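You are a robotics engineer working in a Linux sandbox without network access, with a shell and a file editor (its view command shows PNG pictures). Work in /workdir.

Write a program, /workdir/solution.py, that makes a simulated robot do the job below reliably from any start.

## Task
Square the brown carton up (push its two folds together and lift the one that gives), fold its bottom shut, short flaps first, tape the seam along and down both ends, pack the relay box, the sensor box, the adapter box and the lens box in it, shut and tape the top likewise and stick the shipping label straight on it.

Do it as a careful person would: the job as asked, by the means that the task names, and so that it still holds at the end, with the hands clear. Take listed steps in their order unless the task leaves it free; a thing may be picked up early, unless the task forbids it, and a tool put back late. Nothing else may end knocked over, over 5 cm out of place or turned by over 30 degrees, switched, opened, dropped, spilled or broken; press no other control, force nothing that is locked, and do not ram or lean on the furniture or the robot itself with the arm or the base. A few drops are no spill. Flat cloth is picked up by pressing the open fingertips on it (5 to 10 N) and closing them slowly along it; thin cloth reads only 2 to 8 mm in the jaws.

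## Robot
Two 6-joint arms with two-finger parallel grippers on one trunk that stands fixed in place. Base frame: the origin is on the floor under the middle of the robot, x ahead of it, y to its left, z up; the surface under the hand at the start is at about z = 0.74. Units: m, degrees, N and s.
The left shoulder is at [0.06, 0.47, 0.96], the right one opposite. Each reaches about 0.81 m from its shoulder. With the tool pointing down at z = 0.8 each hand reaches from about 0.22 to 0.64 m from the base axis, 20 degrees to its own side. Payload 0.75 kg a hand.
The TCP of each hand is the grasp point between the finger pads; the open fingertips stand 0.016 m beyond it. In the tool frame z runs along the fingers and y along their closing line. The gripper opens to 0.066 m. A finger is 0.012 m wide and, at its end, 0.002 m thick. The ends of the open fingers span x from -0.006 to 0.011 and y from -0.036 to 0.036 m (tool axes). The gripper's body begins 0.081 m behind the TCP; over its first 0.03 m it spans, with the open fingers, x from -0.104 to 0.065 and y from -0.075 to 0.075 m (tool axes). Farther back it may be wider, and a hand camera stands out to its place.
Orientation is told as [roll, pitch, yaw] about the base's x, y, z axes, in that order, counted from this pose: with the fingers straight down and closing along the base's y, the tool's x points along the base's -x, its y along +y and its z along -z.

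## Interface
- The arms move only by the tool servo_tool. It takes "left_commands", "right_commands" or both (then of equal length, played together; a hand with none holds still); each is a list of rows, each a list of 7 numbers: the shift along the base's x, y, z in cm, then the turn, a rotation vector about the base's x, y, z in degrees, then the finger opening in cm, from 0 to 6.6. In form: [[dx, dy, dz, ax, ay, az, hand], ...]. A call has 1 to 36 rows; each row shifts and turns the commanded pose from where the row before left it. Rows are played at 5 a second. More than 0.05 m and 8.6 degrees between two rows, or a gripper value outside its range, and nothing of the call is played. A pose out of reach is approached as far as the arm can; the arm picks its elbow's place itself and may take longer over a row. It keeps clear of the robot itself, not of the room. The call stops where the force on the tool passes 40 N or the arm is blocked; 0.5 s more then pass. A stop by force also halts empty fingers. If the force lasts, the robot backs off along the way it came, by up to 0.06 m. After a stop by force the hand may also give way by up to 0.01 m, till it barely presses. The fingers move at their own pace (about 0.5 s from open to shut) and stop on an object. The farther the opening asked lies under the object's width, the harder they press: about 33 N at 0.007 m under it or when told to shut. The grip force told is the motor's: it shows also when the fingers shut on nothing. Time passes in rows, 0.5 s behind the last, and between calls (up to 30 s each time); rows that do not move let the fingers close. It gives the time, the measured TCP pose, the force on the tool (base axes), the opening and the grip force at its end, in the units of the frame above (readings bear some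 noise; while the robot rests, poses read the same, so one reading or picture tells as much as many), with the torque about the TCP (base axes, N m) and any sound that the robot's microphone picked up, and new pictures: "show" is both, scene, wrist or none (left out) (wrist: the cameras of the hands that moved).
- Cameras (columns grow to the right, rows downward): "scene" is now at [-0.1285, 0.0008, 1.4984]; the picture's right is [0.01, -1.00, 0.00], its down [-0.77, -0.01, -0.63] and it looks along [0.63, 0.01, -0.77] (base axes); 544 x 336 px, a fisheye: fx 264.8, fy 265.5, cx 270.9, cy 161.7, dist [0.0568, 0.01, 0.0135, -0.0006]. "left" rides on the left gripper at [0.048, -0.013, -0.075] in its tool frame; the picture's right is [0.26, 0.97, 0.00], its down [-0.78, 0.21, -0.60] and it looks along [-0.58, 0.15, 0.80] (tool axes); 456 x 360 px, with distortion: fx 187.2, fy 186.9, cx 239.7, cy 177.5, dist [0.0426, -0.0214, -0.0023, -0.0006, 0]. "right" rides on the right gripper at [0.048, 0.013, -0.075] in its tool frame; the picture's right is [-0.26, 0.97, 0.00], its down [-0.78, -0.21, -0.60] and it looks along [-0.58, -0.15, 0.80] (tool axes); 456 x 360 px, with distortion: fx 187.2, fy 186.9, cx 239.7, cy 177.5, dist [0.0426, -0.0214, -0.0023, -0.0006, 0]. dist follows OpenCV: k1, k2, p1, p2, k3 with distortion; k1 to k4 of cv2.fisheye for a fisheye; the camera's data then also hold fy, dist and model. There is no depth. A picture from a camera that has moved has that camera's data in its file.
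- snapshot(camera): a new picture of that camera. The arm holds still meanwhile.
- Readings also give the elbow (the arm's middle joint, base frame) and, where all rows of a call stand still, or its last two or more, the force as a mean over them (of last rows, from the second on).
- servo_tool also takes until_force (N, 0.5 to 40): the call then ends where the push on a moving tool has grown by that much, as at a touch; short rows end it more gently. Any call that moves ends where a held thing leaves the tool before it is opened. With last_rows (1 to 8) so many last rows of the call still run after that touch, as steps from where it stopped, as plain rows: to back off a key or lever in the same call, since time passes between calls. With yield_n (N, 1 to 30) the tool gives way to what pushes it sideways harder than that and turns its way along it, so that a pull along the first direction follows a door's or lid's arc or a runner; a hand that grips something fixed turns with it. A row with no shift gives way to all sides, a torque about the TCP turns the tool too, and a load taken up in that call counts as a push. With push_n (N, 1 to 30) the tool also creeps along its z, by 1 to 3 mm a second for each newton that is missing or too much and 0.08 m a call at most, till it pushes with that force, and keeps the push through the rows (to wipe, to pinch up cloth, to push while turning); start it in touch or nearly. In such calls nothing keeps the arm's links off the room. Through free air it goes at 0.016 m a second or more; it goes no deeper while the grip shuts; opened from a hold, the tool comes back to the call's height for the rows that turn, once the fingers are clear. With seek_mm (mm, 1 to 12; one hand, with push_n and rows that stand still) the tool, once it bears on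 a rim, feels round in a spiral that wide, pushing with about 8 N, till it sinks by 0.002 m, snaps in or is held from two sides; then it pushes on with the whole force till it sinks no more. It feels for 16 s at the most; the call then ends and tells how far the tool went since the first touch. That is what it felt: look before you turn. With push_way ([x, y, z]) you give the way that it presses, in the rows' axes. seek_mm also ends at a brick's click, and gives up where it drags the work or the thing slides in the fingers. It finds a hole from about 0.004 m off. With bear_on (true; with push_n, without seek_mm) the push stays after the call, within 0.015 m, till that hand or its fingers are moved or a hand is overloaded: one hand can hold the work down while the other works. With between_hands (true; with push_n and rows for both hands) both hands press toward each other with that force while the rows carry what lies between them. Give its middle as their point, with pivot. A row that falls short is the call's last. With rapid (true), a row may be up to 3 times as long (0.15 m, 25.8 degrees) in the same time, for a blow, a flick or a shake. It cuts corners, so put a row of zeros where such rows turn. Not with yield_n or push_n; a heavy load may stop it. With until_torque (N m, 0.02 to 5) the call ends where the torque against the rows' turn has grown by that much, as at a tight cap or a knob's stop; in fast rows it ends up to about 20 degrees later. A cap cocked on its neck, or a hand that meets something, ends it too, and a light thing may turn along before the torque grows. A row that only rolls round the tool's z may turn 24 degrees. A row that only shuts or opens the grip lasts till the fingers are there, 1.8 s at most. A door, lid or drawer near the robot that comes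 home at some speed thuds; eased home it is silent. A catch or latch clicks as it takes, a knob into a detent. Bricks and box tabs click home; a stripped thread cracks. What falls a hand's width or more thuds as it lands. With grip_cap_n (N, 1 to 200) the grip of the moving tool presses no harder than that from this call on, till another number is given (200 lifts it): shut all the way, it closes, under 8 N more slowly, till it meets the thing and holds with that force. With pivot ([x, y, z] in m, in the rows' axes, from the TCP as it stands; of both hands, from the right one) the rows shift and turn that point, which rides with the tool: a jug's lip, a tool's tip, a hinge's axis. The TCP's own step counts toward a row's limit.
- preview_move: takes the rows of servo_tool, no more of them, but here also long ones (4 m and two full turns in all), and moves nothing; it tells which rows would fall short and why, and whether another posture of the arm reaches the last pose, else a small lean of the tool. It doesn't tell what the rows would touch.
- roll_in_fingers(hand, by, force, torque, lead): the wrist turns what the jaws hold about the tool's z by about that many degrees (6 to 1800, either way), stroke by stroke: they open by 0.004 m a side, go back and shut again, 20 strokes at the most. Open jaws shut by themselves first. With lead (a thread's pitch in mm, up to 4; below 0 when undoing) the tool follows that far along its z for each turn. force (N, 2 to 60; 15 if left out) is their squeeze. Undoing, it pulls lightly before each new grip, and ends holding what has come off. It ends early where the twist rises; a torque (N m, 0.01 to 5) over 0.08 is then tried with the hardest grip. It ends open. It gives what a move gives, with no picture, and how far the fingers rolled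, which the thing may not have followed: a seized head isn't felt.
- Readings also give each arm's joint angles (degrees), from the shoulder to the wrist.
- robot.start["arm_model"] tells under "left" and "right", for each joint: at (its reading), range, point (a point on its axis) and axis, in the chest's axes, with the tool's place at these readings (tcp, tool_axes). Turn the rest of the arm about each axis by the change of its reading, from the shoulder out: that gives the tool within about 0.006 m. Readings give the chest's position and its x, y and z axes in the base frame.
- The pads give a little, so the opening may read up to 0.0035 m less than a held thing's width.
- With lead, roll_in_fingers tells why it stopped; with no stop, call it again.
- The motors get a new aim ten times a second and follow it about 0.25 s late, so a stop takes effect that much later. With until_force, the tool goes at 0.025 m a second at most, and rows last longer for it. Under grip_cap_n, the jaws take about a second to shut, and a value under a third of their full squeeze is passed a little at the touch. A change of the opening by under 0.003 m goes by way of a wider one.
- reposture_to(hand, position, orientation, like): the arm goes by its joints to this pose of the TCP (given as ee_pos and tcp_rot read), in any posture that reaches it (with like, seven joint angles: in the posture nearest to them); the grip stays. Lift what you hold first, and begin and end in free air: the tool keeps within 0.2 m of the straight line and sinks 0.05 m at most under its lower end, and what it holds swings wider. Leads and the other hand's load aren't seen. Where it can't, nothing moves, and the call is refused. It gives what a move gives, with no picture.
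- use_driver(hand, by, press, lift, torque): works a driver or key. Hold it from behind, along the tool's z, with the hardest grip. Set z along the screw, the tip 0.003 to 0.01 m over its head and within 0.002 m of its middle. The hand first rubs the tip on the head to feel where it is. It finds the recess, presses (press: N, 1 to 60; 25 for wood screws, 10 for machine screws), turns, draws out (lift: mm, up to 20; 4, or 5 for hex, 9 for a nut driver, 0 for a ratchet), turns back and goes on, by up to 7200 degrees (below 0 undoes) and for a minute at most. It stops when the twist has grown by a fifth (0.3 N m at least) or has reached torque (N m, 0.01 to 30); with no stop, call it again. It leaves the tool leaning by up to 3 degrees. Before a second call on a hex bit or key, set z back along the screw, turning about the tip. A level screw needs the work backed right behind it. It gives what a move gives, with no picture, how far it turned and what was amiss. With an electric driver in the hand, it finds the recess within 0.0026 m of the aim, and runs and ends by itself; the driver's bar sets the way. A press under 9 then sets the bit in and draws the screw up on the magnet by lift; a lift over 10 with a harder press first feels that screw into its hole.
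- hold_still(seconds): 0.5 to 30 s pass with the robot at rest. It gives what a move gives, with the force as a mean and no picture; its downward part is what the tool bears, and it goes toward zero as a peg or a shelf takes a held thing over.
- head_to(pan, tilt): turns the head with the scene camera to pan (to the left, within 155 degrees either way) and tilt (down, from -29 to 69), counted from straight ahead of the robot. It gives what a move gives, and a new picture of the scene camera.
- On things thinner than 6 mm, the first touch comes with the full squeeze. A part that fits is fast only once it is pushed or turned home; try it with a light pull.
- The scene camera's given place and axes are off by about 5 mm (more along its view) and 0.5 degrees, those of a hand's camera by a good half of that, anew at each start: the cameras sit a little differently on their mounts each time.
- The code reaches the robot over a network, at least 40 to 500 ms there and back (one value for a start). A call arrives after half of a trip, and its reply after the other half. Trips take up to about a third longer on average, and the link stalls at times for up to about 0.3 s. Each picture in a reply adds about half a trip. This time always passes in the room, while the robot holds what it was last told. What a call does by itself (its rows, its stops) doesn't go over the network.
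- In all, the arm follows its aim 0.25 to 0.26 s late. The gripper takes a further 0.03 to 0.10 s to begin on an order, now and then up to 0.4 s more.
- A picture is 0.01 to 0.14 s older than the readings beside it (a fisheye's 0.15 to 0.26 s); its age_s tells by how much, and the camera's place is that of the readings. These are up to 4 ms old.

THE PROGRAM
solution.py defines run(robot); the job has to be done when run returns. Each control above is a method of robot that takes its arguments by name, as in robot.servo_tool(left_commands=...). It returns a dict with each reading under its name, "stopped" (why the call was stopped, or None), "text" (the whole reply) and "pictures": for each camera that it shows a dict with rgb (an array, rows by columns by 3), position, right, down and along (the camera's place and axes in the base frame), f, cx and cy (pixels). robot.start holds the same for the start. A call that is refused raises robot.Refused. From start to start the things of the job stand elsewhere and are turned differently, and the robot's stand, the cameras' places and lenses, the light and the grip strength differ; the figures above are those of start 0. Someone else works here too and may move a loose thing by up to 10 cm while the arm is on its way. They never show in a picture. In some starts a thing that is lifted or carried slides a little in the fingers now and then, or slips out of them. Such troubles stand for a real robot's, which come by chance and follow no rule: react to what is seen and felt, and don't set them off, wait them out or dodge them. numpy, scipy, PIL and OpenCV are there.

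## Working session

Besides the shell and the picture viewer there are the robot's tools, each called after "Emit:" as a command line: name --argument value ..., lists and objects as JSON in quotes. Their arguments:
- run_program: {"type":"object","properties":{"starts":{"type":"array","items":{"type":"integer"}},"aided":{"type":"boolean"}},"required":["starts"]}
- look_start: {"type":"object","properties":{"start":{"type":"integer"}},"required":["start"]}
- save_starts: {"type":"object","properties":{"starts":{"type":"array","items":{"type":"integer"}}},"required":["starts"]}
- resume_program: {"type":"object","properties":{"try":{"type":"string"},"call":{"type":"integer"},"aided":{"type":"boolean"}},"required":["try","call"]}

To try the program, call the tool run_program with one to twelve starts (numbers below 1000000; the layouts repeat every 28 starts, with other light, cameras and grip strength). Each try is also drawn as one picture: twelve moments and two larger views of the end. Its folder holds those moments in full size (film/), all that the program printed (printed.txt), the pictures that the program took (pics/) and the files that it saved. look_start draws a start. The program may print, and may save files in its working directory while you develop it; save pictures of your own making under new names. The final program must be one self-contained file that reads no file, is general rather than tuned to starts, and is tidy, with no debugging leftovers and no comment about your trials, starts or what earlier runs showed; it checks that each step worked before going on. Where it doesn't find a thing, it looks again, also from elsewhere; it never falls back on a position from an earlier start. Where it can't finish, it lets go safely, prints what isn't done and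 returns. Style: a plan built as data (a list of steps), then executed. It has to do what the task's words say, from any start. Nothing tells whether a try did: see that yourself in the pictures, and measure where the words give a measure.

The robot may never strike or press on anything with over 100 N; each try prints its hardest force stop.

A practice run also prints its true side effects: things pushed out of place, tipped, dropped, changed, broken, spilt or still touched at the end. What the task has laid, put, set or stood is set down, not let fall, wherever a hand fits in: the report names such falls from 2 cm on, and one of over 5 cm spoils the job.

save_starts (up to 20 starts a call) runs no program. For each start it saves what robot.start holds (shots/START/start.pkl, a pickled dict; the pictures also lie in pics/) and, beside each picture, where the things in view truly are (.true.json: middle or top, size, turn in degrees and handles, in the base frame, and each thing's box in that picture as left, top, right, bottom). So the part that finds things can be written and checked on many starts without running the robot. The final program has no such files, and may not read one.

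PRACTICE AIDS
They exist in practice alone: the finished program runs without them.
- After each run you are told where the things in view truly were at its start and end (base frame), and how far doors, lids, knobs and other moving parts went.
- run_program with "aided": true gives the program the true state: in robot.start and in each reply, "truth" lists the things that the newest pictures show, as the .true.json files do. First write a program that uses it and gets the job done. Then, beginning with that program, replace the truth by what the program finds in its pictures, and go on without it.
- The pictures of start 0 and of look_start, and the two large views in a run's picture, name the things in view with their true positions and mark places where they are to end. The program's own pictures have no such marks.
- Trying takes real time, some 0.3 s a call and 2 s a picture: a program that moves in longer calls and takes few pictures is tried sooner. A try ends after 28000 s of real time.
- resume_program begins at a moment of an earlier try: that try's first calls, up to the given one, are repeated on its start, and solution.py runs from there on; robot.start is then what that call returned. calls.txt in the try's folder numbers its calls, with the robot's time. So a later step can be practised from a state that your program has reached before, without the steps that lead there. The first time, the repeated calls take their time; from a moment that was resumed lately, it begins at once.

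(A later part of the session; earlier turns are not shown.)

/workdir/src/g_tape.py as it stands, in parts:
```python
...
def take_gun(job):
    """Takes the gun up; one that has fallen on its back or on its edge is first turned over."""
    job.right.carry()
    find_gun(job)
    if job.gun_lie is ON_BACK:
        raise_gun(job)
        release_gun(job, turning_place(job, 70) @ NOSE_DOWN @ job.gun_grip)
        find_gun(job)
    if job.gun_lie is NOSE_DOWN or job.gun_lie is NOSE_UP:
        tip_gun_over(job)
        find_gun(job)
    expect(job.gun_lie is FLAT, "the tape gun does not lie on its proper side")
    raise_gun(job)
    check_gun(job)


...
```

```bash
cd /workdir; cat src/a_geometry.py src/b_arms.py
```

```text
"""Squares a flat carton up, closes and tapes its bottom, packs four boxes, seals the top and labels it.

The job is the list PLAN at the end of this file. Each step looks, acts and checks its result.
Poses are 4 x 4 matrices in the base frame; lengths are in m, angles in degrees, forces in N.
"""
import contextlib
import itertools
import re

import cv2
import numpy as np
from scipy.spatial.transform import Rotation

X, Y, Z = np.eye(3)
HANDS = ("left", "right")
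SIDE = {"left": 1.0, "right": -1.0}
DOWN = np.diag([-1.0, 1.0, -1.0])
TIP = np.array([0.0025, 0.0, 0.016])
OPEN = 0.066
TABLE = 0.74


class Trouble(Exception):
    """A step did not give what it should."""


class Stopped(Trouble):
    """The robot broke a move off."""


class Strayed(Stopped):
    """An arm could not follow its way."""


def expect(holds, otherwise):
    if not holds:
        raise Trouble(otherwise)


# ---------------------------------------------------------------- geometry

def unit(v):
    v = np.asarray(v, float)
    return v / np.linalg.norm(v, axis=-1, keepdims=True)


def sin(degrees):
    return np.sin(np.radians(degrees))


def cos(degrees):
    return np.cos(np.radians(degrees))


def wrap(degrees, period=360.0):
    return (degrees + period / 2) % period - period / 2


def from_rotvec(v):
    return Rotation.from_rotvec(np.radians(v)).as_matrix()


def rot(axis, degrees):
    return from_rotvec(unit(axis) * degrees)


def rotvec(R):
    return np.degrees(Rotation.from_matrix(R).as_rotvec())


def axes(z, x=None, y=None):
    """The rotation with this z whose x, or y, lies nearest to the one given."""
    z = unit(z)
    if x is None:
        x = np.cross(y, z)
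    x = unit(x - np.dot(x, z) * z)
    return np.column_stack([x, np.cross(z, x), z])


def pose(p=(0, 0, 0), R=np.eye(3)):
    T = np.eye(4)
    T[:3, :3], T[:3, 3] = R, p
    return T


def level(x, y, yaw, z=TABLE):
    return pose([x, y, z], rot(Z, yaw))


def yaw_of(T):
    return np.degrees(np.arctan2(T[1, 0], T[0, 0]))


def inv(T):
    return np.linalg.inv(T)


def at(T, points):
    return np.asarray(points, float) @ T[:3, :3].T + T[:3, 3]


def shifted(T, by):
    return pose(T[:3, 3] + by, T[:3, :3])


def turned(T, point, axis, degrees):
    R = rot(axis, degrees)
    return pose(point + R @ (T[:3, 3] - point), R @ T[:3, :3])


def between(A, B, s):
    R = from_rotvec(s * rotvec(B[:3, :3] @ A[:3, :3].T)) @ A[:3, :3]
    return pose(A[:3, 3] + s * (B[:3, 3] - A[:3, 3]), R)


def apart(A, B):
    """How far two poses are from each other: a length and an angle."""
    return np.linalg.norm(B[:3, 3] - A[:3, 3]), np.linalg.norm(rotvec(B[:3, :3] @ A[:3, :3].T))


def near(A, B, length, angle):
    far, turn = apart(A, B)
    return far < length and turn < angle


class Prism:
    """A convex body: a polygon, given counter-clockwise, drawn out along the z of its pose."""

    def __init__(self, polygon, low, high, T=np.eye(4), colour=None):
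        polygon, self.colour = np.asarray(polygon, float), colour
        rings = [at(T, np.c_[polygon, np.full(len(polygon), z)]) for z in (low, high)]
        self.corners = np.vstack(rings)
        self.edges = [(a, b) for ring in rings for a, b in zip(ring, np.roll(ring, -1, 0))] + list(zip(*rings))
        sides = unit(np.cross(np.roll(rings[0], -1, 0) - rings[0], T[:3, 2]))
        self.normals = np.vstack([sides, -T[:3, 2], T[:3, 2]])
        self.offsets = np.sum(self.normals * np.vstack([rings[0], rings[0][0], rings[1][0]]), 1)

    def distance(self, points):
        return (points @ self.normals.T - self.offsets).max(-1)

    def depth(self, eye, points):
        """Where the rays from the eye through the points enter the body: 1 at the point, infinite for a miss."""
        rate = (points - eye) @ self.normals.T
        rate[np.abs(rate) < 1e-12] = 1e-12
        reach = (self.offsets - self.normals @ eye) / rate
        enter, leave = np.where(rate < 0, reach, 0).max(-1), np.where(rate > 0, reach, np.inf).min(-1)
        return np.where(enter < leave, enter, np.inf)


def block(x, y, z, T=np.eye(4), colour=None):
    """A cuboid that spans these three ranges."""
    (x0, x1), (y0, y1) = sorted(x), sorted(y)
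    return Prism([(x0, y0), (x1, y0), (x1, y1), (x0, y1)], min(z), max(z), T, colour)


def disc(centre, radius, z, T, colour):
    angles = np.arange(0, 360, 15)
    return Prism(np.c_[cos(angles), sin(angles)] * radius * 1.006 + centre, min(z), max(z), T, colour)


def both(half):
    return -half, half


# ---------------------------------------------------------------- the arms

class Arm:
    """Kinematics of one soft arm. All poses are those of the point between the fingertips."""

    JOINTS = [0, 1, 3, 4, 5, 6]
    PLAY = np.array([0.15, 0.15, 0.55, 0.2, 0.25, 0.18])
    PLAY_PER_LEVER = np.array([0, 2.2, 0, 0, 0, 0])
    SAG_PER_LEVER = np.array([0, 2.7, 1.5, 0, 0, 0])
    GIVE = np.array([0.4, 0.3, 0.2, 0.8, 0.5, 1.0])
    WRIST = np.array([0, 0, -0.216])
    BALLS = np.array([[0, 0, -0.05, 0.025], [0, -0.045, -0.125, 0.035], [0, 0.045, -0.125, 0.035],
                      [-0.075, 0, -0.145, 0.038], [0.046, 0, -0.091, 0.024], [0, 0, -0.17, 0.045]])

    def __init__(self, name, start):
        model, chest = start["arm_model"][name], np.array(start["chest position"])
        self.name = name
        self.zero = np.array(model["at"])[self.JOINTS]
        self.range = np.array(model["range"])[self.JOINTS]
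        self.points = np.array(model["point"])[self.JOINTS] + chest
        self.axes = unit(np.array(model["axis"])[self.JOINTS])
        self.shoulder = self.points[1]
        R = Rotation.from_matrix(np.array(model["tool_axes"]).T).as_matrix()
        self.tool = pose(np.array(model["tcp"]) + chest + R @ TIP, R)
        self.offset = np.zeros(6)
        self.carry()
        self.read(start)
        self.grip = min(OPEN, self.gap)
        self.restart()

    def carry(self, thing=None, balls=(), weight=0.0, middle=(0, 0, 0), contact=(0, 0, 0)):
        """Notes what the hand holds: its bulk, its weight, and the point with which it presses."""
        self.holds, self.load, self.weight = thing, np.reshape(balls, (-1, 4)), weight
        self.middle, self.contact = np.array(middle, float), np.array(contact, float)

    def read(self, reply):
        name = self.name
        R = Rotation.from_euler("xyz", reply[name + "_tcp_rot"], degrees=True).as_matrix() @ DOWN
        self.reading = pose(np.array(reply[name + "_ee_pos"]) + R @ TIP, R)
        self.q = self.ik(self.reading, np.array(reply[name + "_joint angles"])[self.JOINTS], 2)[0] + self.offset
        self.now = self.fk(self.q)
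        self.gap = reply[name + "_finger_gap"]

    def restart(self):
        """Goes on from where the hand is, as the robot does after a stop."""
        self.slip, self.push = np.zeros(6), np.zeros(3)
        self.command, self.goal, self.aim = self.fk(self.lead(self.q)), self.now.copy(), self.q.copy()

    def trim(self, slack):
        """Has the next move make up for what the hand, in free air, is off its goal by more than the slack."""
        off = self.now[:3, 3] - self.goal[:3, 3]
        if np.abs(off).max() > .0035: note("  trim", self.name, (off * 1000).round(1))  #D
        self.command = shifted(self.command, off - np.clip(off, -slack, slack))

    def chain(self, q):
        turns = from_rotvec(self.axes * (q - self.zero)[:, None])
        T, ways, points = np.eye(4), [], []
        for R, way, point in zip(turns, self.axes, self.points):
            ways.append(T[:3, :3] @ way)
            points.append(at(T, point))
            T = T @ pose(point - R @ point, R)
        return T @ self.tool, np.array(ways), np.array(points)

    def fk(self, q):
        return self.chain(q)[0]

    def limits(self):
        return self.range + self.offset[:, None] + [1.5, -1.5]

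    def ik(self, T, q, rounds=40, free_wrist=False):
        """Joint angles for a pose, from q on, and by how much they miss it."""
        limits = self.limits()
        if free_wrist:
            limits[3:] = -720, 720
        for _ in range(rounds):
            now, ways, points = self.chain(q)
            miss = np.r_[T[:3, 3] - now[:3, 3], 0.2 * np.radians(rotvec(T[:3, :3] @ now[:3, :3].T))]
            if np.linalg.norm(miss) < 5e-5:
                break
            J = np.vstack([np.cross(ways, now[:3, 3] - points).T, 0.2 * ways.T])
            step = np.degrees(J.T @ np.linalg.solve(J @ J.T + 5e-5 * np.eye(6), miss))
            q = np.clip(q + step * min(1.0, 20 / np.abs(step).max()), *limits.T)
        return q, np.linalg.norm(miss)

    def posture(self, T, bend=1):
        """The same without a first guess, with the wrist bent to the given side."""
        for wrist in ([0, 60, 0], [-90, -60, 0], [90, -60, 0], [0, -60, 180]):
            q, miss = self.ik(T, np.array([35.0, 20, 100, *wrist]), 80, free_wrist=True)
            if miss < 0.001 or self.stretch(T) > 0.605:
                break
        if wrap(q[4]) * bend < 0:
            q = q * [1, 1, 1, 1, -1, 1] + [0, 0, 0, 180, 0, 180]
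        return self.ik(T, np.clip(wrap(q), *self.limits().T))

    def stretch(self, T):
        return np.linalg.norm(at(T, self.WRIST) - self.shoulder)

    def balls(self, q, grip=None):
        """Balls that cover the forearm, the hand and its load: rows of x, y, z and radius."""
        T, _, points = self.chain(q)
        tips = [[0, side * (grip or self.grip) / 2, -0.01, 0.01] for side in (-1, 1)]
        hand = np.vstack([tips, self.BALLS, self.load])
        forearm = np.linspace(points[2], points[4], 6)
        return np.vstack([np.c_[at(T, hand[:, :3]), hand[:, 3]], np.c_[forearm, np.full(6, 0.04)]])

    def levers(self, q):
        """Each joint's lever for the weight of the hand."""
        T, ways, points = self.chain(q)
        return np.cross(ways, at(T, [0, 0, -0.126]) - points)[:, 2]

    def lead(self, q):
        """The angles to ask for so that sag, load and friction leave the joints at q."""
        lever = self.levers(q)
        play = self.PLAY + self.PLAY_PER_LEVER * np.abs(lever)
        T, ways, points = self.chain(q)
        give = self.GIVE * (np.cross(ways, at(T, self.contact) - points) @ self.push
                            + np.cross(ways, at(T, self.middle) - points)[:, 2] * self.weight)
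        return q - self.offset + self.SAG_PER_LEVER * lever + self.slip * play + give

    def command_for(self, q):
        self.slip, self.aim = np.clip(self.slip + (q - self.aim) / 0.06, -1, 1), q
        return self.fk(self.lead(q)) @ pose(-TIP)

    def row(self, q=None):
        """The next row for servo_tool, which takes the joints to q."""
        old = self.command @ pose(-TIP)
        new = old if q is None else self.command_for(q)
        far, angle = apart(old, new)
        new = between(old, new, min(1.0, 0.049 / max(far, 1e-9), 8.5 / max(angle, 1e-9)))
        self.command = new @ pose(TIP)
        shift, turn = new[:3, 3] - old[:3, 3], rotvec(new[:3, :3] @ old[:3, :3].T)
        return [float(v) for v in (*(100 * shift), *turn, min(6.6, 100 * self.grip))]

    def take_back(self, rows):
        """Goes on from where the hand is, after these rows were left out."""
        T = self.command @ pose(-TIP)
        for row in reversed(rows):
            T = pose(T[:3, 3] - np.array(row[:3]) / 100, from_rotvec(row[3:6]).T @ T[:3, :3])
        self.restart()
        self.command = T @ pose(TIP)


def within_reach(arm, T, limit=0.59):
    """The pose, leant toward the shoulder as far as it takes for the arm to reach it."""
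    axis = np.cross(Z, arm.shoulder - T[:3, 3])
    leant = [turned(T, T[:3, 3], axis, lean) for lean in range(0, 60, 2)]
    return next((U for U in leant if arm.stretch(U) < limit), leant[-1])


def finger_corners(grip):
    """Points on the bulging side of the two wedge-shaped fingers."""
    return np.array([(0.008 + 0.35 * back, side * (grip / 2 + outer * (0.002 + 0.36 * back)), -back)
                     for back in np.arange(0, 0.09, 0.012) for side in (-1, 1) for outer in (0, 1)])


def leg(step=0.03, rows=1, **aims):
    """A straight piece of a move.

    For either hand it may give the pose to end at (left), the opening (left_grip) and
    the force to put on what the hand touches (left_push). A hand not named holds still.
    """
    return dict(aims, step=step, rows=rows)


class Rig:
    """The robot: straight moves, moves through free air, pictures and sounds."""

    ROWS_PER_CALL = 36
    MARGIN = 0.025

    def __init__(self, robot):
        self.robot, self.readings = robot, dict(robot.start)
        self.arms = {hand: Arm(hand, self.readings) for hand in HANDS}
        self.left, self.right = self.arms["left"], self.arms["right"]
        self.mounts = {camera: np.eye(4) for camera in ("scene", *HANDS)}
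        self.whites, self.things, self.sounds = {}, [], ""

    def take(self, reply):
        self.readings.update(reply)
        self.sounds += " ".join(line for line in reply["text"].split("\n") if line.startswith("heard"))
        for arm in self.arms.values():
            arm.read(self.readings)
        return reply

    def heard(self, word):
        return word in self.sounds

    def wait(self, seconds):
        self.take(self.robot.hold_still(seconds=seconds))

    def look(self, camera):
        """A new picture, with the place at which its camera truly is."""
        view = View(self.take(self.robot.snapshot(camera=camera))["pictures"][camera])
        if camera in HANDS:
            view.T = self.arms[camera].now @ inv(self.arms[camera].reading) @ view.T
        view.T = view.T @ self.mounts[camera]
        if camera not in self.whites:
            self.whites[camera] = view.table_colour()
        view.balance(self.whites[camera])
        return view

    def play(self, rows):
        """Has the robot play rows. A row that falls short ends its call; if only by a little, the rest follows."""
        self.sounds, shortfalls = "", 0
        while any(rows.values()):
            commands = {hand + "_commands": part[:self.ROWS_PER_CALL] for hand, part in rows.items()}
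            reply = self.take(self.robot.servo_tool(**commands))
            if reply["stopped"]:
                for hand in rows:
                    self.arms[hand].restart()
                    if f"({hand} hand): the held thing left" in reply["stopped"]:
                        self.arms[hand].carry()
                raise Stopped(re.split(r";| \(the ", reply["stopped"])[0])
            short = re.search(r"out of reach.*\(row (\d+):.*short by ([\d.]+) m and ([\d.]+) degrees", reply["text"])
            rows = {hand: part[int(short[1]) if short else self.ROWS_PER_CALL:] for hand, part in rows.items()}
            shortfalls += bool(short)
            if short and (float(short[2]) > 0.009 or float(short[3]) > 5 or shortfalls > 5):
                for hand, part in rows.items():
                    self.arms[hand].take_back(part)
                raise Strayed("a hand could not follow its way")

    def go(self, *legs):
        """Moves the hands along straight legs."""
        rows = {hand: [] for hand in HANDS if any(key.startswith(hand) for part in legs for key in part)}
        for part in legs:
            count = part["rows"]
            for hand in rows:
                far, angle = apart(self.arms[hand].goal, part.get(hand, self.arms[hand].goal))
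                count = max(count, int(np.ceil(max(far / part["step"], angle / 5.5) - 1e-6)))
            for hand in rows:
                arm = self.arms[hand]
                arm.grip = part.get(hand + "_grip", arm.grip)
                if hand not in part and hand + "_push" not in part:
                    rows[hand] += [arm.row()] * count
                    continue
                start, end = arm.goal, part.get(hand, arm.goal)
                pushes = np.linspace(arm.push, part.get(hand + "_push", np.zeros(3)), count + 1)
                for k in range(1, count + 1):
                    arm.push = pushes[k]
                    q, miss = arm.ik(between(start, end, k / count), arm.aim)
                    if miss > .002 or np.abs(q - arm.aim).max() > 25: note("IK", hand, round(miss, 4), q.round(), once=1)  #D
                    rows[hand].append(arm.row(q))
                arm.goal = end
        self.play(rows)

    def insist(self, *legs):
        """The same, but where friction stops the move, it is taken up again from there."""
        for _ in range(2):
            try:
                return self.go(*legs)
            except Stopped:
                hand = next(hand for hand in HANDS if hand in legs[0])
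                nearest = np.argmin([apart(self.arms[hand].now, part[hand])[0] for part in legs])
                legs = legs[nearest:]
        return self.go(*legs)

    def clearance(self, hand, q, but=None):
        """How far an arm at q is from the table, the things on it but one, and the other arm."""
        arm, partner = (self.left, self.right) if hand == "left" else (self.right, self.left)
        balls, others = arm.balls(q), partner.balls(partner.aim)
        points = balls[:, :3]
        gaps = [points[:, 2] - TABLE, (np.linalg.norm(points[:, None] - others[:, :3], axis=2) - others[:, 3]).min(1)]
        gaps += [thing.distance(points) for thing in self.things if thing not in (arm.holds, but)]
        return (np.min(gaps, 0) - balls[:, 3]).min()

    def route(self, hand, q):
        """A way by the joints to q, arched as far as it takes to keep clear."""
        start, shares, best = self.arms[hand].aim, np.linspace(0, 1, 17), None
        ends = [self.clearance(hand, end) - 0.003 for end in (start, q)]
        wanted = np.minimum(self.MARGIN, np.minimum(ends[0] + 0.1 * shares, ends[1] + 0.1 * shares[::-1]))
        for lift, swing in itertools.product((0, 8, 16, 26, 36), (0, -15, -30)):
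            way = start + np.outer(shares, q - start) + np.outer(sin(180 * shares), [swing, -lift, 0, 0, 0, 0])
            room = min(self.clearance(hand, point) - least for point, least in zip(way, wanted))
            if best is None or room > best[0]:
                best = room, way
            if room >= 0:
                break
        if best[0] < 0 or lift or swing: note("route", hand, lift, swing, round(best[0], 3), np.round(ends, 3))  #D
        return best[1]

    def follow(self, hand, way):
        """Takes an arm along a list of joint angles, at an even pace."""
        arm = self.arms[hand]
        spans = [apart(arm.fk(a), arm.fk(b)) + (np.abs(b - a).max(),) for a, b in zip(way, way[1:])]
        times = np.r_[0, np.cumsum(np.max(np.array(spans) / [0.038, 7.0, 10.0], 1) + 1e-6)]
        moments = np.linspace(0, times[-1], int(times[-1]) + 2)[1:]
        arm.goal = arm.fk(way[-1])
        self.play({hand: [arm.row(np.array([np.interp(t, times, joint) for joint in way.T])) for t in moments]})

    def travel(self, hand, T, bend=1, grip=None):
        """Takes a hand through free air to a pose. Where the wrist hangs as it straightens, it is helped over."""
        arm = self.arms[hand]
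        q, miss = arm.posture(T, bend)
        if miss > .002: note("IK travel", hand, round(miss, 4), q.round())  #D
        expect(miss < 0.02, f"the {hand} hand cannot reach where it has to go")
        arm.grip, arm.push = arm.grip if grip is None else grip, np.zeros(3)
        way = self.route(hand, q)
        try:
            self.follow(hand, way)
        except Strayed:
            note("resync strayed", hand, arm.q.round(), q.round())  #D
            ahead = way[np.argmin([apart(arm.fk(point), arm.now)[0] for point in way]) + 1:]
            self.reposture(hand, next((point for point in ahead if point[4] * bend > 20), q))
            self.follow(hand, self.route(hand, q))
        if near(arm.now, arm.goal, 0.012, 3) and np.abs(arm.q - q).max() < 30:
            arm.trim(0.003)
        else:
            note("resync", hand, np.round(apart(arm.now, arm.goal), 3), arm.q.round(), q.round())  #D
            self.reposture(hand, q)

    def reposture(self, hand, q):
        """Has the robot itself take an arm to q, which also brings its command and ours together again."""
        arm = self.arms[hand]
        T = arm.command_for(q)
        angles = Rotation.from_matrix(T[:3, :3] @ DOWN).as_euler("xyz", degrees=True)
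        try:
            self.take(self.robot.reposture_to(hand=hand, position=T[:3, 3].tolist(), orientation=angles.tolist(),
                                              like=np.insert(q, 2, 0).tolist()))
        except self.robot.Refused as refusal:
            raise Trouble(f"the {hand} arm cannot get into its posture") from refusal
        arm.command, arm.goal = T @ pose(TIP), arm.fk(q)

    def lift(self, by, *hands):
        self.go(leg(**{hand: shifted(self.arms[hand].goal, Z * by) for hand in hands}))

    def park(self, *hands):
        """Takes hands to the side, where they hide nothing from the scene camera."""
        for hand in hands:
            side = SIDE[hand]
            self.travel(hand, pose([0.30, 0.34 * side - 0.04, 1.04], rot(X, -25 * side) @ rot(Z, -45 * side) @ DOWN))
```

```bash
cd /workdir; cat src/d_things.py src/e_survey.py src/k_plan.py; cat dev/gun_exp.py dev/restore.py dev/resume.py; ls dev/st
```

```text
# ---------------------------------------------------------------- the things

CARD = 0.0035
LENGTH, WIDTH = 0.21, 0.15
WALL, FLAP = 0.101, 0.0755
HALF_LENGTH, HALF_WIDTH = LENGTH / 2 + CARD, WIDTH / 2 + CARD
HALF_FLAT = (LENGTH + WIDTH) / 2
LABEL, FEEDER = 0.114, 0.075

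# Length, width, height and colour.
BOXES = {"relay": (0.1, 0.056, 0.03, "green"), "sensor": (0.095, 0.05, 0.032, "yellow"),
         "adapter": (0.075, 0.054, 0.034, "blue"), "lens": (0.06, 0.048, 0.045, "red")}


def flat_carton(opening=2.0, frame=np.eye(4)):
    """The carton folded flat, or opened by some degrees, with y from its right fold to its left one."""
    slant, left, parts = rot(X, -opening), np.array([0, HALF_FLAT, CARD]), []
    panels = ((pose(left), LENGTH, -CARD), (pose(left - LENGTH * Y, slant), WIDTH, -CARD),
              (pose(left, slant), WIDTH, CARD), (pose(left - WIDTH * slant[:, 1]), LENGTH, CARD))
    for T, size, thick in panels:
        half = WALL / 2 - CARD * (size == WIDTH)
        parts += [block(both(half), (-size, 0), (0, thick), frame @ T, "card"),
                  block(both(half + FLAP), (CARD - size, -CARD), (0, thick), frame @ T, "card")]
    return parts


def carton_shape(T, lower, upper):
    """The squared carton with its middle at T, its tube along T's z and its seams along T's y.

    The flaps at its lower and upper end are given as (long, short): 0 is straight out, 90 is shut.
    """
    parts = []
    for turn in (0, 90, 180, 270):
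        short = turn in (90, 270)
        out, along = (LENGTH / 2, WIDTH / 2) if short else (WIDTH / 2, LENGTH / 2)
        half = WALL / 2 - CARD * short
        face = T @ pose(R=rot(Z, turn)) @ pose([out + CARD / 2, 0, 0])
        parts.append(block(both(CARD / 2), both(along + CARD / 2), both(half), face, "card"))
        for end, angles in ((pose(R=rot(X, 180)), lower), (pose(), upper)):
            hinge = face @ end @ pose([0, 0, half], rot(Y, -angles[short]))
            parts.append(block(both(CARD / 2), both(along - CARD), (0, FLAP), hinge, "card"))
    return parts


# The carton in its stages, each about the point of the table under its middle, with y along the seams.
STRAIGHT, SHUT = (0, 0), (90, 90)
ON_SIDE = pose([0, 0, HALF_WIDTH], rot(Y, 90))
ON_FLAPS = pose([0, 0, WALL / 2 + FLAP])
UPRIGHT = pose([0, 0, WALL / 2 + CARD / 2])


def box_shape(name):
    length, width, height, colour = BOXES[name]
    return [block(both(length / 2), both(width / 2), (0, height), colour=colour)]


# The ways in which the tape gun comes to rest: as it is kept, and after a fall also on its back or on its roll's edge.
FLAT = pose()
ON_BACK = pose([0, 0.064, -0.002], rot(X, 180))
NOSE_DOWN, NOSE_UP = (pose(0.0245 * Z, rot(Y, tilt) @ rot(X, -90)) @ pose([0.1055, -0.06, 0]) for tilt in (46, -23))


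def gun_shape(T=FLAT):
    """The tape gun with the middle of its roller at T, x from the handle to the nose and y toward the roll."""
    hub = (0.025, 0.026) if T[2, 2] > -0.5 else (-0.0285, -0.0275)
    return [block((-0.2925, -0.165), (0.0225, 0.0435), both(0.015), T, "red"),
            disc((-0.1055, 0.06), 0.0535, (-0.027, 0.0245), T, "roll"), disc((-0.1055, 0.06), 0.0365, hub, T, "red"),
            Prism([(-0.06, 0.012), (0.0, -0.012), (0.012, 0.0), (-0.008, 0.028), (-0.05, 0.05)], -0.029, 0.027, T)]


def label_shape():
    """The label, with x from the end that overhangs its feeder to the other."""
    return [block(both(LABEL / 2), both(0.038), (-0.0003, 0), colour="white")]


class Thing:
    """Something on the table: its shape, its pose T when last seen, and how it is looked for."""

    def __init__(self, name, shape, T, quality, turn, behind="light", bulk=()):
        self.name, self.shape, self.T, self.area, self.bulk = name, shape, T, T[:3, 3], list(bulk)
        self.quality, self.turn, self.behind, self.spread = quality, turn, behind, on_table()

    def distance(self, points):
        points = at(inv(self.T), points)
        return np.min([body.distance(points) for body in self.shape + self.bulk], 0)


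class Carton(Thing):
    """The carton, whose shape changes from step to step. Its pose is level and on the table."""

    def __init__(self):
        super().__init__("carton", flat_carton(), level(0.4, -0.05, 0), 0.55, 45)
        self.opening, self.stance, self.lower, self.upper = 2, None, None, None

    def become(self, stance, lower, upper):
        self.stance, self.lower, self.upper = stance, lower, upper
        self.shape, self.quality = carton_shape(stance, lower, upper), 0.62
        self.turn = 90 if upper == SHUT else 45
        self.spread = on_table(lean=5) if stance is ON_SIDE else on_table(skew=2)

    def flaps(self, long, short):
        self.become(self.stance, self.lower, (long, short))

    @property
    def hinges(self):
        """The frame in the middle of the upper end, level with the long flaps' hinges."""
        return self.T @ self.stance @ pose([0, 0, WALL / 2])

    @property
    def top(self):
        """The same on the surface of the shut flaps."""
        return self.hinges @ pose([0, 0, CARD / 2])


# ---------------------------------------------------------------- finding things

# Places for a hand's camera, from the middle of the flat carton, and its roll there.
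VIEWPOINTS = {
    "left": [(-0.15, -0.05, 0.28, -120), (-0.15, 0.2, 0.2, -30), (0.05, 0.25, 0.2, 0), (0.05, 0.25, 0.2, -150),
             (0.15, 0.15, 0.2, -120), (-0.2, -0.05, 0.2, -60), (-0.2, 0.1, 0.24, 90)],
    "right": [(-0.2, 0.0, 0.2, -60), (-0.2, 0.1, 0.2, 30), (0.15, -0.2, 0.2, 120), (0.0, -0.25, 0.2, 180),
              (-0.05, -0.25, 0.2, 30), (-0.1, 0.1, 0.24, 150), (0.05, -0.25, 0.2, 0)]}


def eye_pose(hand, eye, target, roll):
    """The pose in which a hand's camera is at the eye and sees the target beside the fingers."""
    R = axes(np.subtract(target, eye), x=-X) @ rot(Z, roll) @ rot(Y, 25)
    return pose(eye - R @ (np.array([0.048, -0.013 * SIDE[hand], -0.075]) - TIP), R)


def adjust(rig, shots, carton):
    """Finds the joints' offsets and the cameras' mounts that explain all pictures of the flat carton.

    Takes them over, and gives the part of the outline that they explain for the worst camera.
    """
    cameras = (*HANDS, "scene")
    joints, hand_mount, head_mount = [0.8, 0.4, 0.4, 2.0, 1.3, 3.5], [0.003] * 3 + [0.3] * 3, [0.006] * 3 + [0.6] * 3
    spread = np.r_[joints * 2, hand_mount * 2, head_mount, on_table(0.05, 10)[:6], [0.3] * 3]
    x = np.zeros(len(spread))

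    def camera_pose(camera, q, view, x):
        k = cameras.index(camera)
        moved = np.eye(4) if q is None else rig.arms[camera].fk(q + x[6 * k:6 * k + 6]) @ inv(rig.arms[camera].fk(q))
        return moved @ view.T @ nudge(x[12 + 6 * k:18 + 6 * k])

    def misses(x):
        return [rim.misses(found, carton @ nudge(x[30:36]), camera_pose(*shot, x)) - x[36 + cameras.index(shot[0])]
                for shot, rim, found in zip(shots, rims, edges)]

    rims = [Rim(flat_carton(), carton, view, 3.0 if q is None else 6.0) for _, q, view in shots]
    for reach in (32, 24, 16, 10, 6, 3, 2.5, 2):
        edges = [rim.edges(carton @ nudge(x[30:36]), reach, camera_pose(*shot, x)) for shot, rim in zip(shots, rims)]
        x = improve(lambda v: np.concatenate(misses(v)), x, spread, max(0.5, reach / 4))
    for k, camera in enumerate(cameras):
        rig.mounts[camera] = rig.mounts[camera] @ nudge(x[12 + 6 * k:18 + 6 * k])
    for k, arm in enumerate(rig.arms.values()):
        arm.offset = arm.offset + x[6 * k:6 * k + 6]
        arm.read(rig.readings)
        arm.aim = arm.aim + x[6 * k:6 * k + 6]
        arm.goal = arm.fk(arm.aim)
    good = {camera: np.mean(np.abs(np.concatenate([m for shot, m in zip(shots, misses(x)) if shot[0] == camera])) < 1.2)
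            for camera in cameras}
    note("adjust", x[:12].round(2), (x[12:30] * np.tile([1e3] * 3 + [1] * 3, 3)).round(1), x[36:].round(2), {k: round(v, 2) for k, v in good.items()}, show(carton @ nudge(x[30:36])))  #D
    adjust.last = (shots, rims, edges, misses(x), [camera_pose(*s, x) for s in shots], carton @ nudge(x[30:36]), x)  #D
    return min(good.values())


class Job(Rig):
    """The robot with what it knows of the things of the job."""

    def __init__(self, robot):
        super().__init__(robot)
        feeder = block((-0.033, 0.085), both(0.06), (-FEEDER, 0))
        self.carton = Carton()
        self.gun = Thing("tape gun", gun_shape(), level(0.6, -0.33, 0, TABLE + 0.029), 0.5, 180)
        self.label = Thing("label", label_shape(), level(0.64, -0.1, 0, TABLE + FEEDER), 0.6, 45, None, [feeder])
        self.boxes = {name: Thing(name + " box", box_shape(name), level(0.5, 0.1, 0), 0.42, 90) for name in BOXES}
        self.things.append(Thing("robot's deck", [block((-0.3, 0.205), both(0.6), (0, 0.835))], np.eye(4), 0, 0))
        self.edge = self.gun_place = self.gun_grip = self.middle = self.label_turn = None
        self.gun_lie, self.taken_at = FLAT, {}

    def place(self, x, y, yaw, z=TABLE):
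        """A place for the carton. It moves with the table, as far as the arms can follow."""
        aside = self.edge - np.clip(self.edge, 0.28, 0.31)
        return level(x, y + np.clip(aside, -0.02, 0.04), yaw, z)

    def free_hands(self):
        return [hand for hand in HANDS if self.arms[hand].holds is None]

    def outlooks(self, thing, cameras):
        """Pictures in which a thing may show: as the robot stands, with the hands aside, and from above it."""
        yield [self.look(camera) for camera in cameras]
        note("look again for", thing.name)  #D
        for hand in self.free_hands():
            if self.arms[hand].goal[2, 3] < 0.95:
                self.lift(0.05, hand)
            self.park(hand)
        yield [self.look("scene")]
        for hand in sorted(self.free_hands(), key=lambda hand: -SIDE[hand] * thing.T[1, 3])[:1]:
            target = thing.T[:3, 3]
            self.travel(hand, eye_pose(hand, target + [-0.14, 0.1 * SIDE[hand], 0.34], target, 0), grip=OPEN)
            yield [self.look(hand)]

    def best_fit(self, thing, views):
        """Looks for a thing where it was, then around there, then all over its part of the table."""
        fits, centre = [], pose(thing.area, thing.T[:3, :3])
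        for T, shift, turn in ((thing.T, 0.015, 6), (thing.T, 0.13, thing.turn), (centre, 0.22, thing.turn)):
            guesses = [locate(view, thing.shape, T, shift, turn, thing.spread, thing.behind).T for view in views]
            fits += [Fit(views, thing.shape, T, thing.spread, 3 * len(views), thing.behind) for T in guesses]
            best = max(fits, key=lambda fit: fit.count * fit.quality)
            if best.quality > (0.85 if shift < 0.1 else thing.quality + 0.15) and thing in self.things:
                break
        return best

    def find(self, thing, *cameras):
        """Looks where a thing is now, and gives its pose."""
        for number, views in enumerate(self.outlooks(thing, cameras or ["scene"])):
            best = self.best_fit(thing, views)
            seen(thing, best)  #D
            surprise = number == 0 and thing in self.things and apart(best.T, thing.T)[0] > 0.03
            if best.quality >= thing.quality + 0.25 * surprise:
                thing.T = best.T
                if thing is self.carton and abs(wrap(yaw_of(best.T) - 50)) > 90 and thing.upper == SHUT:
                    thing.T = best.T @ pose(R=rot(Z, 180))
                self.things += [thing] * (thing not in self.things)
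                return thing.T
        raise Trouble(f"the {thing.name} is not to be seen as it should be")

    def approach(self, thing, hover, *cameras):
        """Has hover take the hands near a thing, till a new look finds it where it was before they came."""
        for _ in range(4):
            hover(thing.T)
            before, goals = thing.T, [arm.goal for arm in self.arms.values()]
            if near(before, self.find(thing, *cameras), 0.015, 10):
                if any(arm.goal is not goal for arm, goal in zip(self.arms.values(), goals)):
                    hover(thing.T)
                return thing.T
            note("MOVED", thing.name)  #D
        raise Trouble(f"the {thing.name} does not stay in one place")


def calibrate(job):
    """Learns how the joints and the cameras truly sit, from pictures of the flat carton."""
    job.take(job.robot.head_to(pan=0, tilt=50))
    job.park(*HANDS)
    carton = job.find(job.carton)
    shots = [("scene", None, job.look("scene"))]
    for hand in HANDS:
        for *eye, roll in VIEWPOINTS[hand]:
            T = eye_pose(hand, carton[:3, 3] + eye, carton[:3, 3], roll)
            if job.arms[hand].posture(T)[1] < 0.01:
                job.travel(hand, T, grip=OPEN)
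                view = job.look(hand)
                shots.append((hand, job.arms[hand].q, view))
        job.park(hand)
    expect(near(carton, job.find(job.carton), 0.004, 1.5), "the carton was moved meanwhile")
    expect(adjust(job, shots, carton) > 0.6, "the cameras do not agree with each other")


def left_edge(view):
    """How far the table reaches to the left."""
    ys = np.arange(0, 0.45, 0.002)
    spots = np.array([[(x, y, TABLE) for x in np.arange(0.265, 0.42, 0.005)] for y in ys])
    bare = np.percentile(sample(view.map("light"), view.project(spots)), 90, axis=1)
    return ys[np.argmax(np.cumsum(bare - 0.15))]


def find_all(job):
    job.edge = left_edge(job.look("scene"))
    note("edge", job.edge)  #D
    expect(job.edge > 0.1, "the table's edge is not to be seen")
    for thing in (job.carton, job.gun, job.label, *job.boxes.values()):
        job.find(thing)


# ---------------------------------------------------------------- the job

def finish(job):
    job.lift(0.08, *HANDS)


PLAN = [
    ("calibrate the arms and cameras", calibrate),
    ("find the things", find_all),
    ("make room for the carton", make_room),
    ("square the carton up", square_up),
    ("stand it bottom up", stand_bottom_up, (0.36, -0.05, 10)),
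    ("fold the short bottom flaps", fold_short_flaps, 150),
    ("fold the long bottom flaps", fold_long_flaps),
    ("tape the bottom seam from one end", tape_seam),
    ("turn the carton a quarter round", spin, 1, (0.36, -0.01, 102)),
    ("turn it another quarter", spin, 2, (0.375, -0.045, 106)),
    ("tape the bottom seam from the other end", tape_seam),
    ("turn the carton upright", turn_upright, (0.355, -0.02, 14)),
    ("spread the long top flaps", spread_long_flaps),
    ("pack the relay box", pack, "relay"),
    ("pack the sensor box", pack, "sensor"),
    ("draw the lens box near", clear_the_way, "lens"),
    ("pack the adapter box", pack, "adapter"),
    ("pack the lens box", pack, "lens"),
    ("set the carton straight", set_straight, (0.355, -0.02, 14)),
    ("fold the short top flaps", fold_short_flaps, 135),
    ("fold the long top flaps", fold_long_flaps),
    ("tape the top seam from one end", tape_seam),
    ("turn the carton a quarter round", spin, 1, (0.36, -0.01, 104)),
    ("turn it another quarter", spin, 2, (0.375, -0.045, 110)),
    ("tape the top seam from the other end", tape_seam),
    ("make room for the label", push_left, 0.1),
    ("take the label", take_label),
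    ("stick the label on", stick_label),
    ("look at the label", check_label),
    ("clear the hands", finish),
]


def back_off(job):
    """Draws the hands back from what they touch; only the one that holds the flaps shut stays."""
    for hand, arm in job.arms.items():
        if arm.holds is not job.carton and arm.now[2, 3] < 1.02:
            if arm.holds is None and arm.gap > arm.grip + 0.002:
                job.insist(leg(rows=3, **{hand + "_grip": min(OPEN, arm.gap + 0.01)}))
            back = shifted(arm.now, 0.01 * Z - 0.025 * arm.now[:3, 2])
            job.insist(leg(0.015, **{hand: back}), leg(**{hand: shifted(back, 0.06 * Z)}))


def attempt(job, step, *arguments):
    """Carries a step out, three times at the most, and tells whether it worked."""
    for _ in range(3):
        try:
            step(job, *arguments)
            return True
        except (Trouble, job.robot.Refused) as trouble:
            note("TROUBLE", trouble)  #D
            print(f"Trouble: {trouble}.")
        with contextlib.suppress(Trouble, job.robot.Refused):
            back_off(job)
    return False


def let_go(job):
    """Sets down what the hands still hold and draws them clear."""
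    if has_gun(job):
        lay_gun_down(job)
    for name in BOXES:
        if has_box(job, name):
            put_box_back(job, name)
    job.left.carry()
    back_off(job)


def run(robot):
    job = Job(robot)
    for number, (words, step, *arguments) in enumerate(PLAN):
        begin(words)  #D
        print(f"Step {number + 1}: {words}.")
        if not attempt(job, step, *arguments):
            attempt(job, let_go)
            print("Failed:", words); return  #D
            print("Not done: " + "; ".join(entry[0] for entry in PLAN[number:]) + ".")
            return
    print("The carton is packed, taped and labelled.")
def experiment(job):
    job.gun_lie=None;job.label_turn=None;job.wait(.5)
    if not .017<job.right.gap<.028: job.right.carry();back_off(job)
    else: hold_gun(job,job.gun_grip);note('still held')
    def rec(tag):
        for _ in range(2):
            try: ready_gun(job);note('RECOVERED',tag);return True
            except Trouble as e: note('TROUBLE',tag,e);back_off(job)
    if not rec('edge'): return
    # lay it on its back: stand on edge, regrip from the other side, lay down
    stand_gun_on_edge(job)
    if not rec('edge2'): return
    stand_gun_on_edge(job);P=find_gun(job);note('lie edge?',job.gun_lie is ON_EDGE,REC[0].truth.get('red tape gun'))
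    H=lambda b:P@ON_EDGE@inv(ON_BACK)@on_handle(48)@pose(-b*Z)
    job.travel('right',H(.08),grip=OPEN);job.go(leg(.015,right=H(0)),leg(rows=5,right_grip=0));hold_gun(job,inv(ON_BACK)@on_handle(50));job.lift(.1,'right')
    R=lambda a,up=0:shifted(on_its_nose(level(.42,-.19,65,.769),a),up*Z)
    job.travel('right',R(47,.1));job.go(leg(right=R(46,.02)),leg(.006,right=R(46)));job.right.weight/=2;job.go(*[leg(right=R(a)) for a in np.linspace(46,0,8)[1:]]);job.right.carry();job.go(leg(rows=3,right_grip=.045),leg(right=R(0,.1)))
    if not rec('back'): return
    job.travel("right", job.carton.top @ gun_over(-0.19, 0.02, 40) @ job.gun_grip);job.go(leg(right=job.carton.top @ gun_over(-0.17, -0.02, 52) @ job.gun_grip))
    job.right.carry();job.go(leg(rows=4,right_grip=OPEN));back_off(job)
    if not rec('drop'): return
    put_gun_back(job)
PLAN=[('x',experiment)];FIRST=LAST='x'
def attempt(job,step,*a): step(job,*a);return True
def restore(job,S):
    A=lambda v:None if v is None else (np.array(v) if isinstance(v,list) else v)
    named={'carton':job.carton,'gun':job.gun,'label':job.label,**job.boxes}
    for h,d in S['arms'].items():
        for k,v in d.items(): setattr(job.arms[h],k,named.get(v) if k=='holds' else A(v))
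        job.arms[h].load=job.arms[h].load.reshape(-1,4)
    job.mounts={k:A(v) for k,v in S['mounts'].items()};job.whites={k:A(v) for k,v in S['whites'].items()}
    for k,v in S['T'].items(): named[k].T=A(v)
    job.things+=[named[k] for k in S['things']]
    if S['stance']: job.carton.become(globals()[S['stance']],S['lower'],S['upper'])
    job.carton.opening=S['opening'];job.gun_place=A(S['gun_place']);job.gun_grip=A(S['gun_grip']);job.middle=S['middle'];job.edge=S.get('edge',.292);job.taken_at={k:A(v) for k,v in S['taken_at'].items()}
_init=Job.__init__
def _resumed(s,robot):
    robot.start=dict(robot.start,arm_model=STATE['arm_model']);robot.start.setdefault('chest position',[0,0,.96]);_init(s,robot);restore(s,STATE)
Job.__init__=_resumed
PLAN=PLAN[[p[0] for p in PLAN].index(FIRST):[p[0] for p in PLAN].index(LAST)+1]
051_start30_434.py
051_start35_268.py
054_start72_108.py
054_start72_109.py
060_start72_71.py
064_start68_393.py
```

```bash
cd /workdir; cat dev/harness.py; sed -i 's/turning_place(job, 70) @ NOSE_DOWN/turning_place(job, 22) @ NOSE_DOWN/' src/g_tape.py; sed -n 66,74p runs/060_start72/calls.txt | cut -c1-200
```

```text
import json,pickle,time
np.set_printoptions(precision=4,suppress=True,linewidth=220)
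_log=[];_said=set();REC=[]
def note(*a,once=0):
    n=REC[0].n if REC else 0
    if once:
        if (a[:2],n) in _said: return
        _said.add((a[:2],n))
    if not _log: _log.append(open('log.txt','w'))
    print(f'#{n}',*a,file=_log[0],flush=True)
def show(T): return '(%.1f %.1f %.1f y%.1f)'%(*(T[:3,3]*1000),yaw_of(T))
STD=('stops so far','taken','clock','left_','right_','chest','head pan','left joints','right joints','truth')
class Rec:
    def __init__(s,robot):
        s._r=robot;s.Refused=robot.Refused;s._f=open('rec.pkl','wb');s.start=robot.start;s.n=0;s.truth={};s.clock=0;REC.append(s)
        pickle.dump(dict(s.start),s._f)
    def __getattr__(s,name):
        def call(**kw):
            r=dict(getattr(s._r,name)(**kw));s.n+=1;s.clock=r.get('clock',s.clock)
            if name=='snapshot': s.truth={t['name'].replace('brown carton','c').strip():t for t in r.get('truth',[])}
            x=[l[:150] for l in r['text'].split('\n') if l and not l.startswith(STD) and l!='heard: rip']
            if x: note('  !',x)
            pickle.dump((name,kw,r),s._f);s._f.flush();return r
        return call
def truth(n,k): return REC[0].truth.get(n,{}).get(k) if REC else None
def begin(words): note('==',words,'t=%.0f'%REC[0].clock,time.strftime('%X'))
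def flaps_now(): return ' '.join(f"{''.join(w[0] for w in n.split()[1:3])}:{t['now']:.0f}" for n,t in sorted(REC[0].truth.items()) if 'now' in t and n.startswith('c '))
def seen(thing,fit):
    T=REC[0].truth;e=''
    if thing.name=='carton':
        t=T.get('c inside')
        if t and thing.stance is not None: e='err '+str(np.round((fit.T[:2,3]-t['top'][:2]-(thing.stance is ON_SIDE)*.045*fit.T[:2,0])*1000))+' %.0f'%wrap(yaw_of(fit.T)-t['yaw'],90)
        e+=' '+flaps_now()
    else:
        t=T.get({'tape gun':'red tape gun','label':'shipping label'}.get(thing.name,thing.name))
        if t: e='err '+str(np.round((at(fit.T,[-.1415,.0495,0] if thing.name=='tape gun' else [0,0,0])[:2]-t['centre'][:2])*1000))+' %.0f'%wrap(yaw_of(fit.T)-t['yaw'],90)
    note('  see',thing.name,show(fit.T),'q%.2f n%d'%(fit.quality,fit.count),e)
def held(job,fit):
    K=inv(fit.T)@job.right.now;t=REC[0].truth.get('red tape gun')
    note('  held',(K[:3,3]*1000).round(),'g%.0f tw%.1f'%(np.degrees(np.arctan2(K[0,2],K[0,0])),np.degrees(np.arcsin(K[0,1]))),'q%.2f'%fit.quality,'gap%.1f'%(job.right.gap*1000),t and ((at(fit.T,[-.1415,.0495,0])-t['centre'])*1000).round())
def probe(job,tag):
    e=at(inv(job.carton.top)@job.right.now,job.right.contact);note('  ',tag,(e*1000).round(),job.sounds)
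def grips(job,T): note('  grips',*[str((at(inv(T)@a.now,[-.0085,0,0])*1000).round(1))+'F%.0f'%np.linalg.norm(job.readings[h+'_wrist_force']) for h,a in job.arms.items()])
def tape_seen(job):
    v=job.look('scene');ys=np.arange(-.099,.1,.011)
    note('  tape',''.join(str(min(9,int(10*v.share('tape',at(job.carton.top,[(x,y,0) for x in(-.012,0,.012)]))))) for y in ys),'beside %.1f'%v.share('tape',at(job.carton.top,[(x,y,0) for x in(-.05,.05) for y in ys])))
def flaps_seen(job):
    v=job.look('left');note('  flaps',[[round(v.share('card',at(job.carton.hinges,[on_flap(s*WIDTH/2*X,a,r,0)+y*Y for r in(.055,.068) for y in(-.09,-.06,-.03)])),1) for a in(-30,0,25,45)] for s in(-1,1)])
def ends_seen(job):
    for h,s in SIDE.items():
        tg=at(job.carton.top,[0,s*HALF_LENGTH,-.04]);eye=at(job.carton.top,[-.02,s*(HALF_LENGTH+.15),.09])
        job.travel(h,eye_pose(h,eye,tg,0),grip=OPEN);v=job.look(h)
        note('  end',h,''.join(str(min(9,int(10*v.share('tape',at(job.carton.top,[(x,s*HALF_LENGTH,z) for x in(-.012,0,.012)]))))) for z in np.arange(-.006,-.1,-.006)))
    job.park(*HANDS)
def in_hand(job,name):
    job.look('left');t=REC[0].truth.get(name+' box')
    if t: note('  in hand',(at(inv(job.left.now),t['centre'])*1000).round(),'gap%.1f'%(job.left.gap*1000))
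def packed(job,name):
    job.look('left');note('  packed',*[(n[0],(at(inv(job.carton.T),t['centre'])*1000).round().tolist(),round(wrap(t['yaw']-yaw_of(job.carton.T),90))) for n,t in REC[0].truth.items() if n.endswith('box') and n[:-4]==name])
import builtins
def print(*a,**k):
    if 'file' in k: builtins.print(*a,**k)
    elif str(a[0]).startswith(('Failed','The carton is packed')): builtins.print(*a)
    elif not str(a[0]).startswith('Step'): note('  SAID',*a)
_run=run
def run(robot): _run(Rec(robot));note('END t=%.0f'%REC[0].clock,time.strftime('%X'))
66 158.3 s snapshot
67 160.8 s servo_tool
68 163.8 s servo_tool
69 174.7 s hold_still
70 177.8 s servo_tool
71 178.2 s snapshot
72 180.8 s servo_tool
73 183.5 s servo_tool
74 183.9 s snapshot
```

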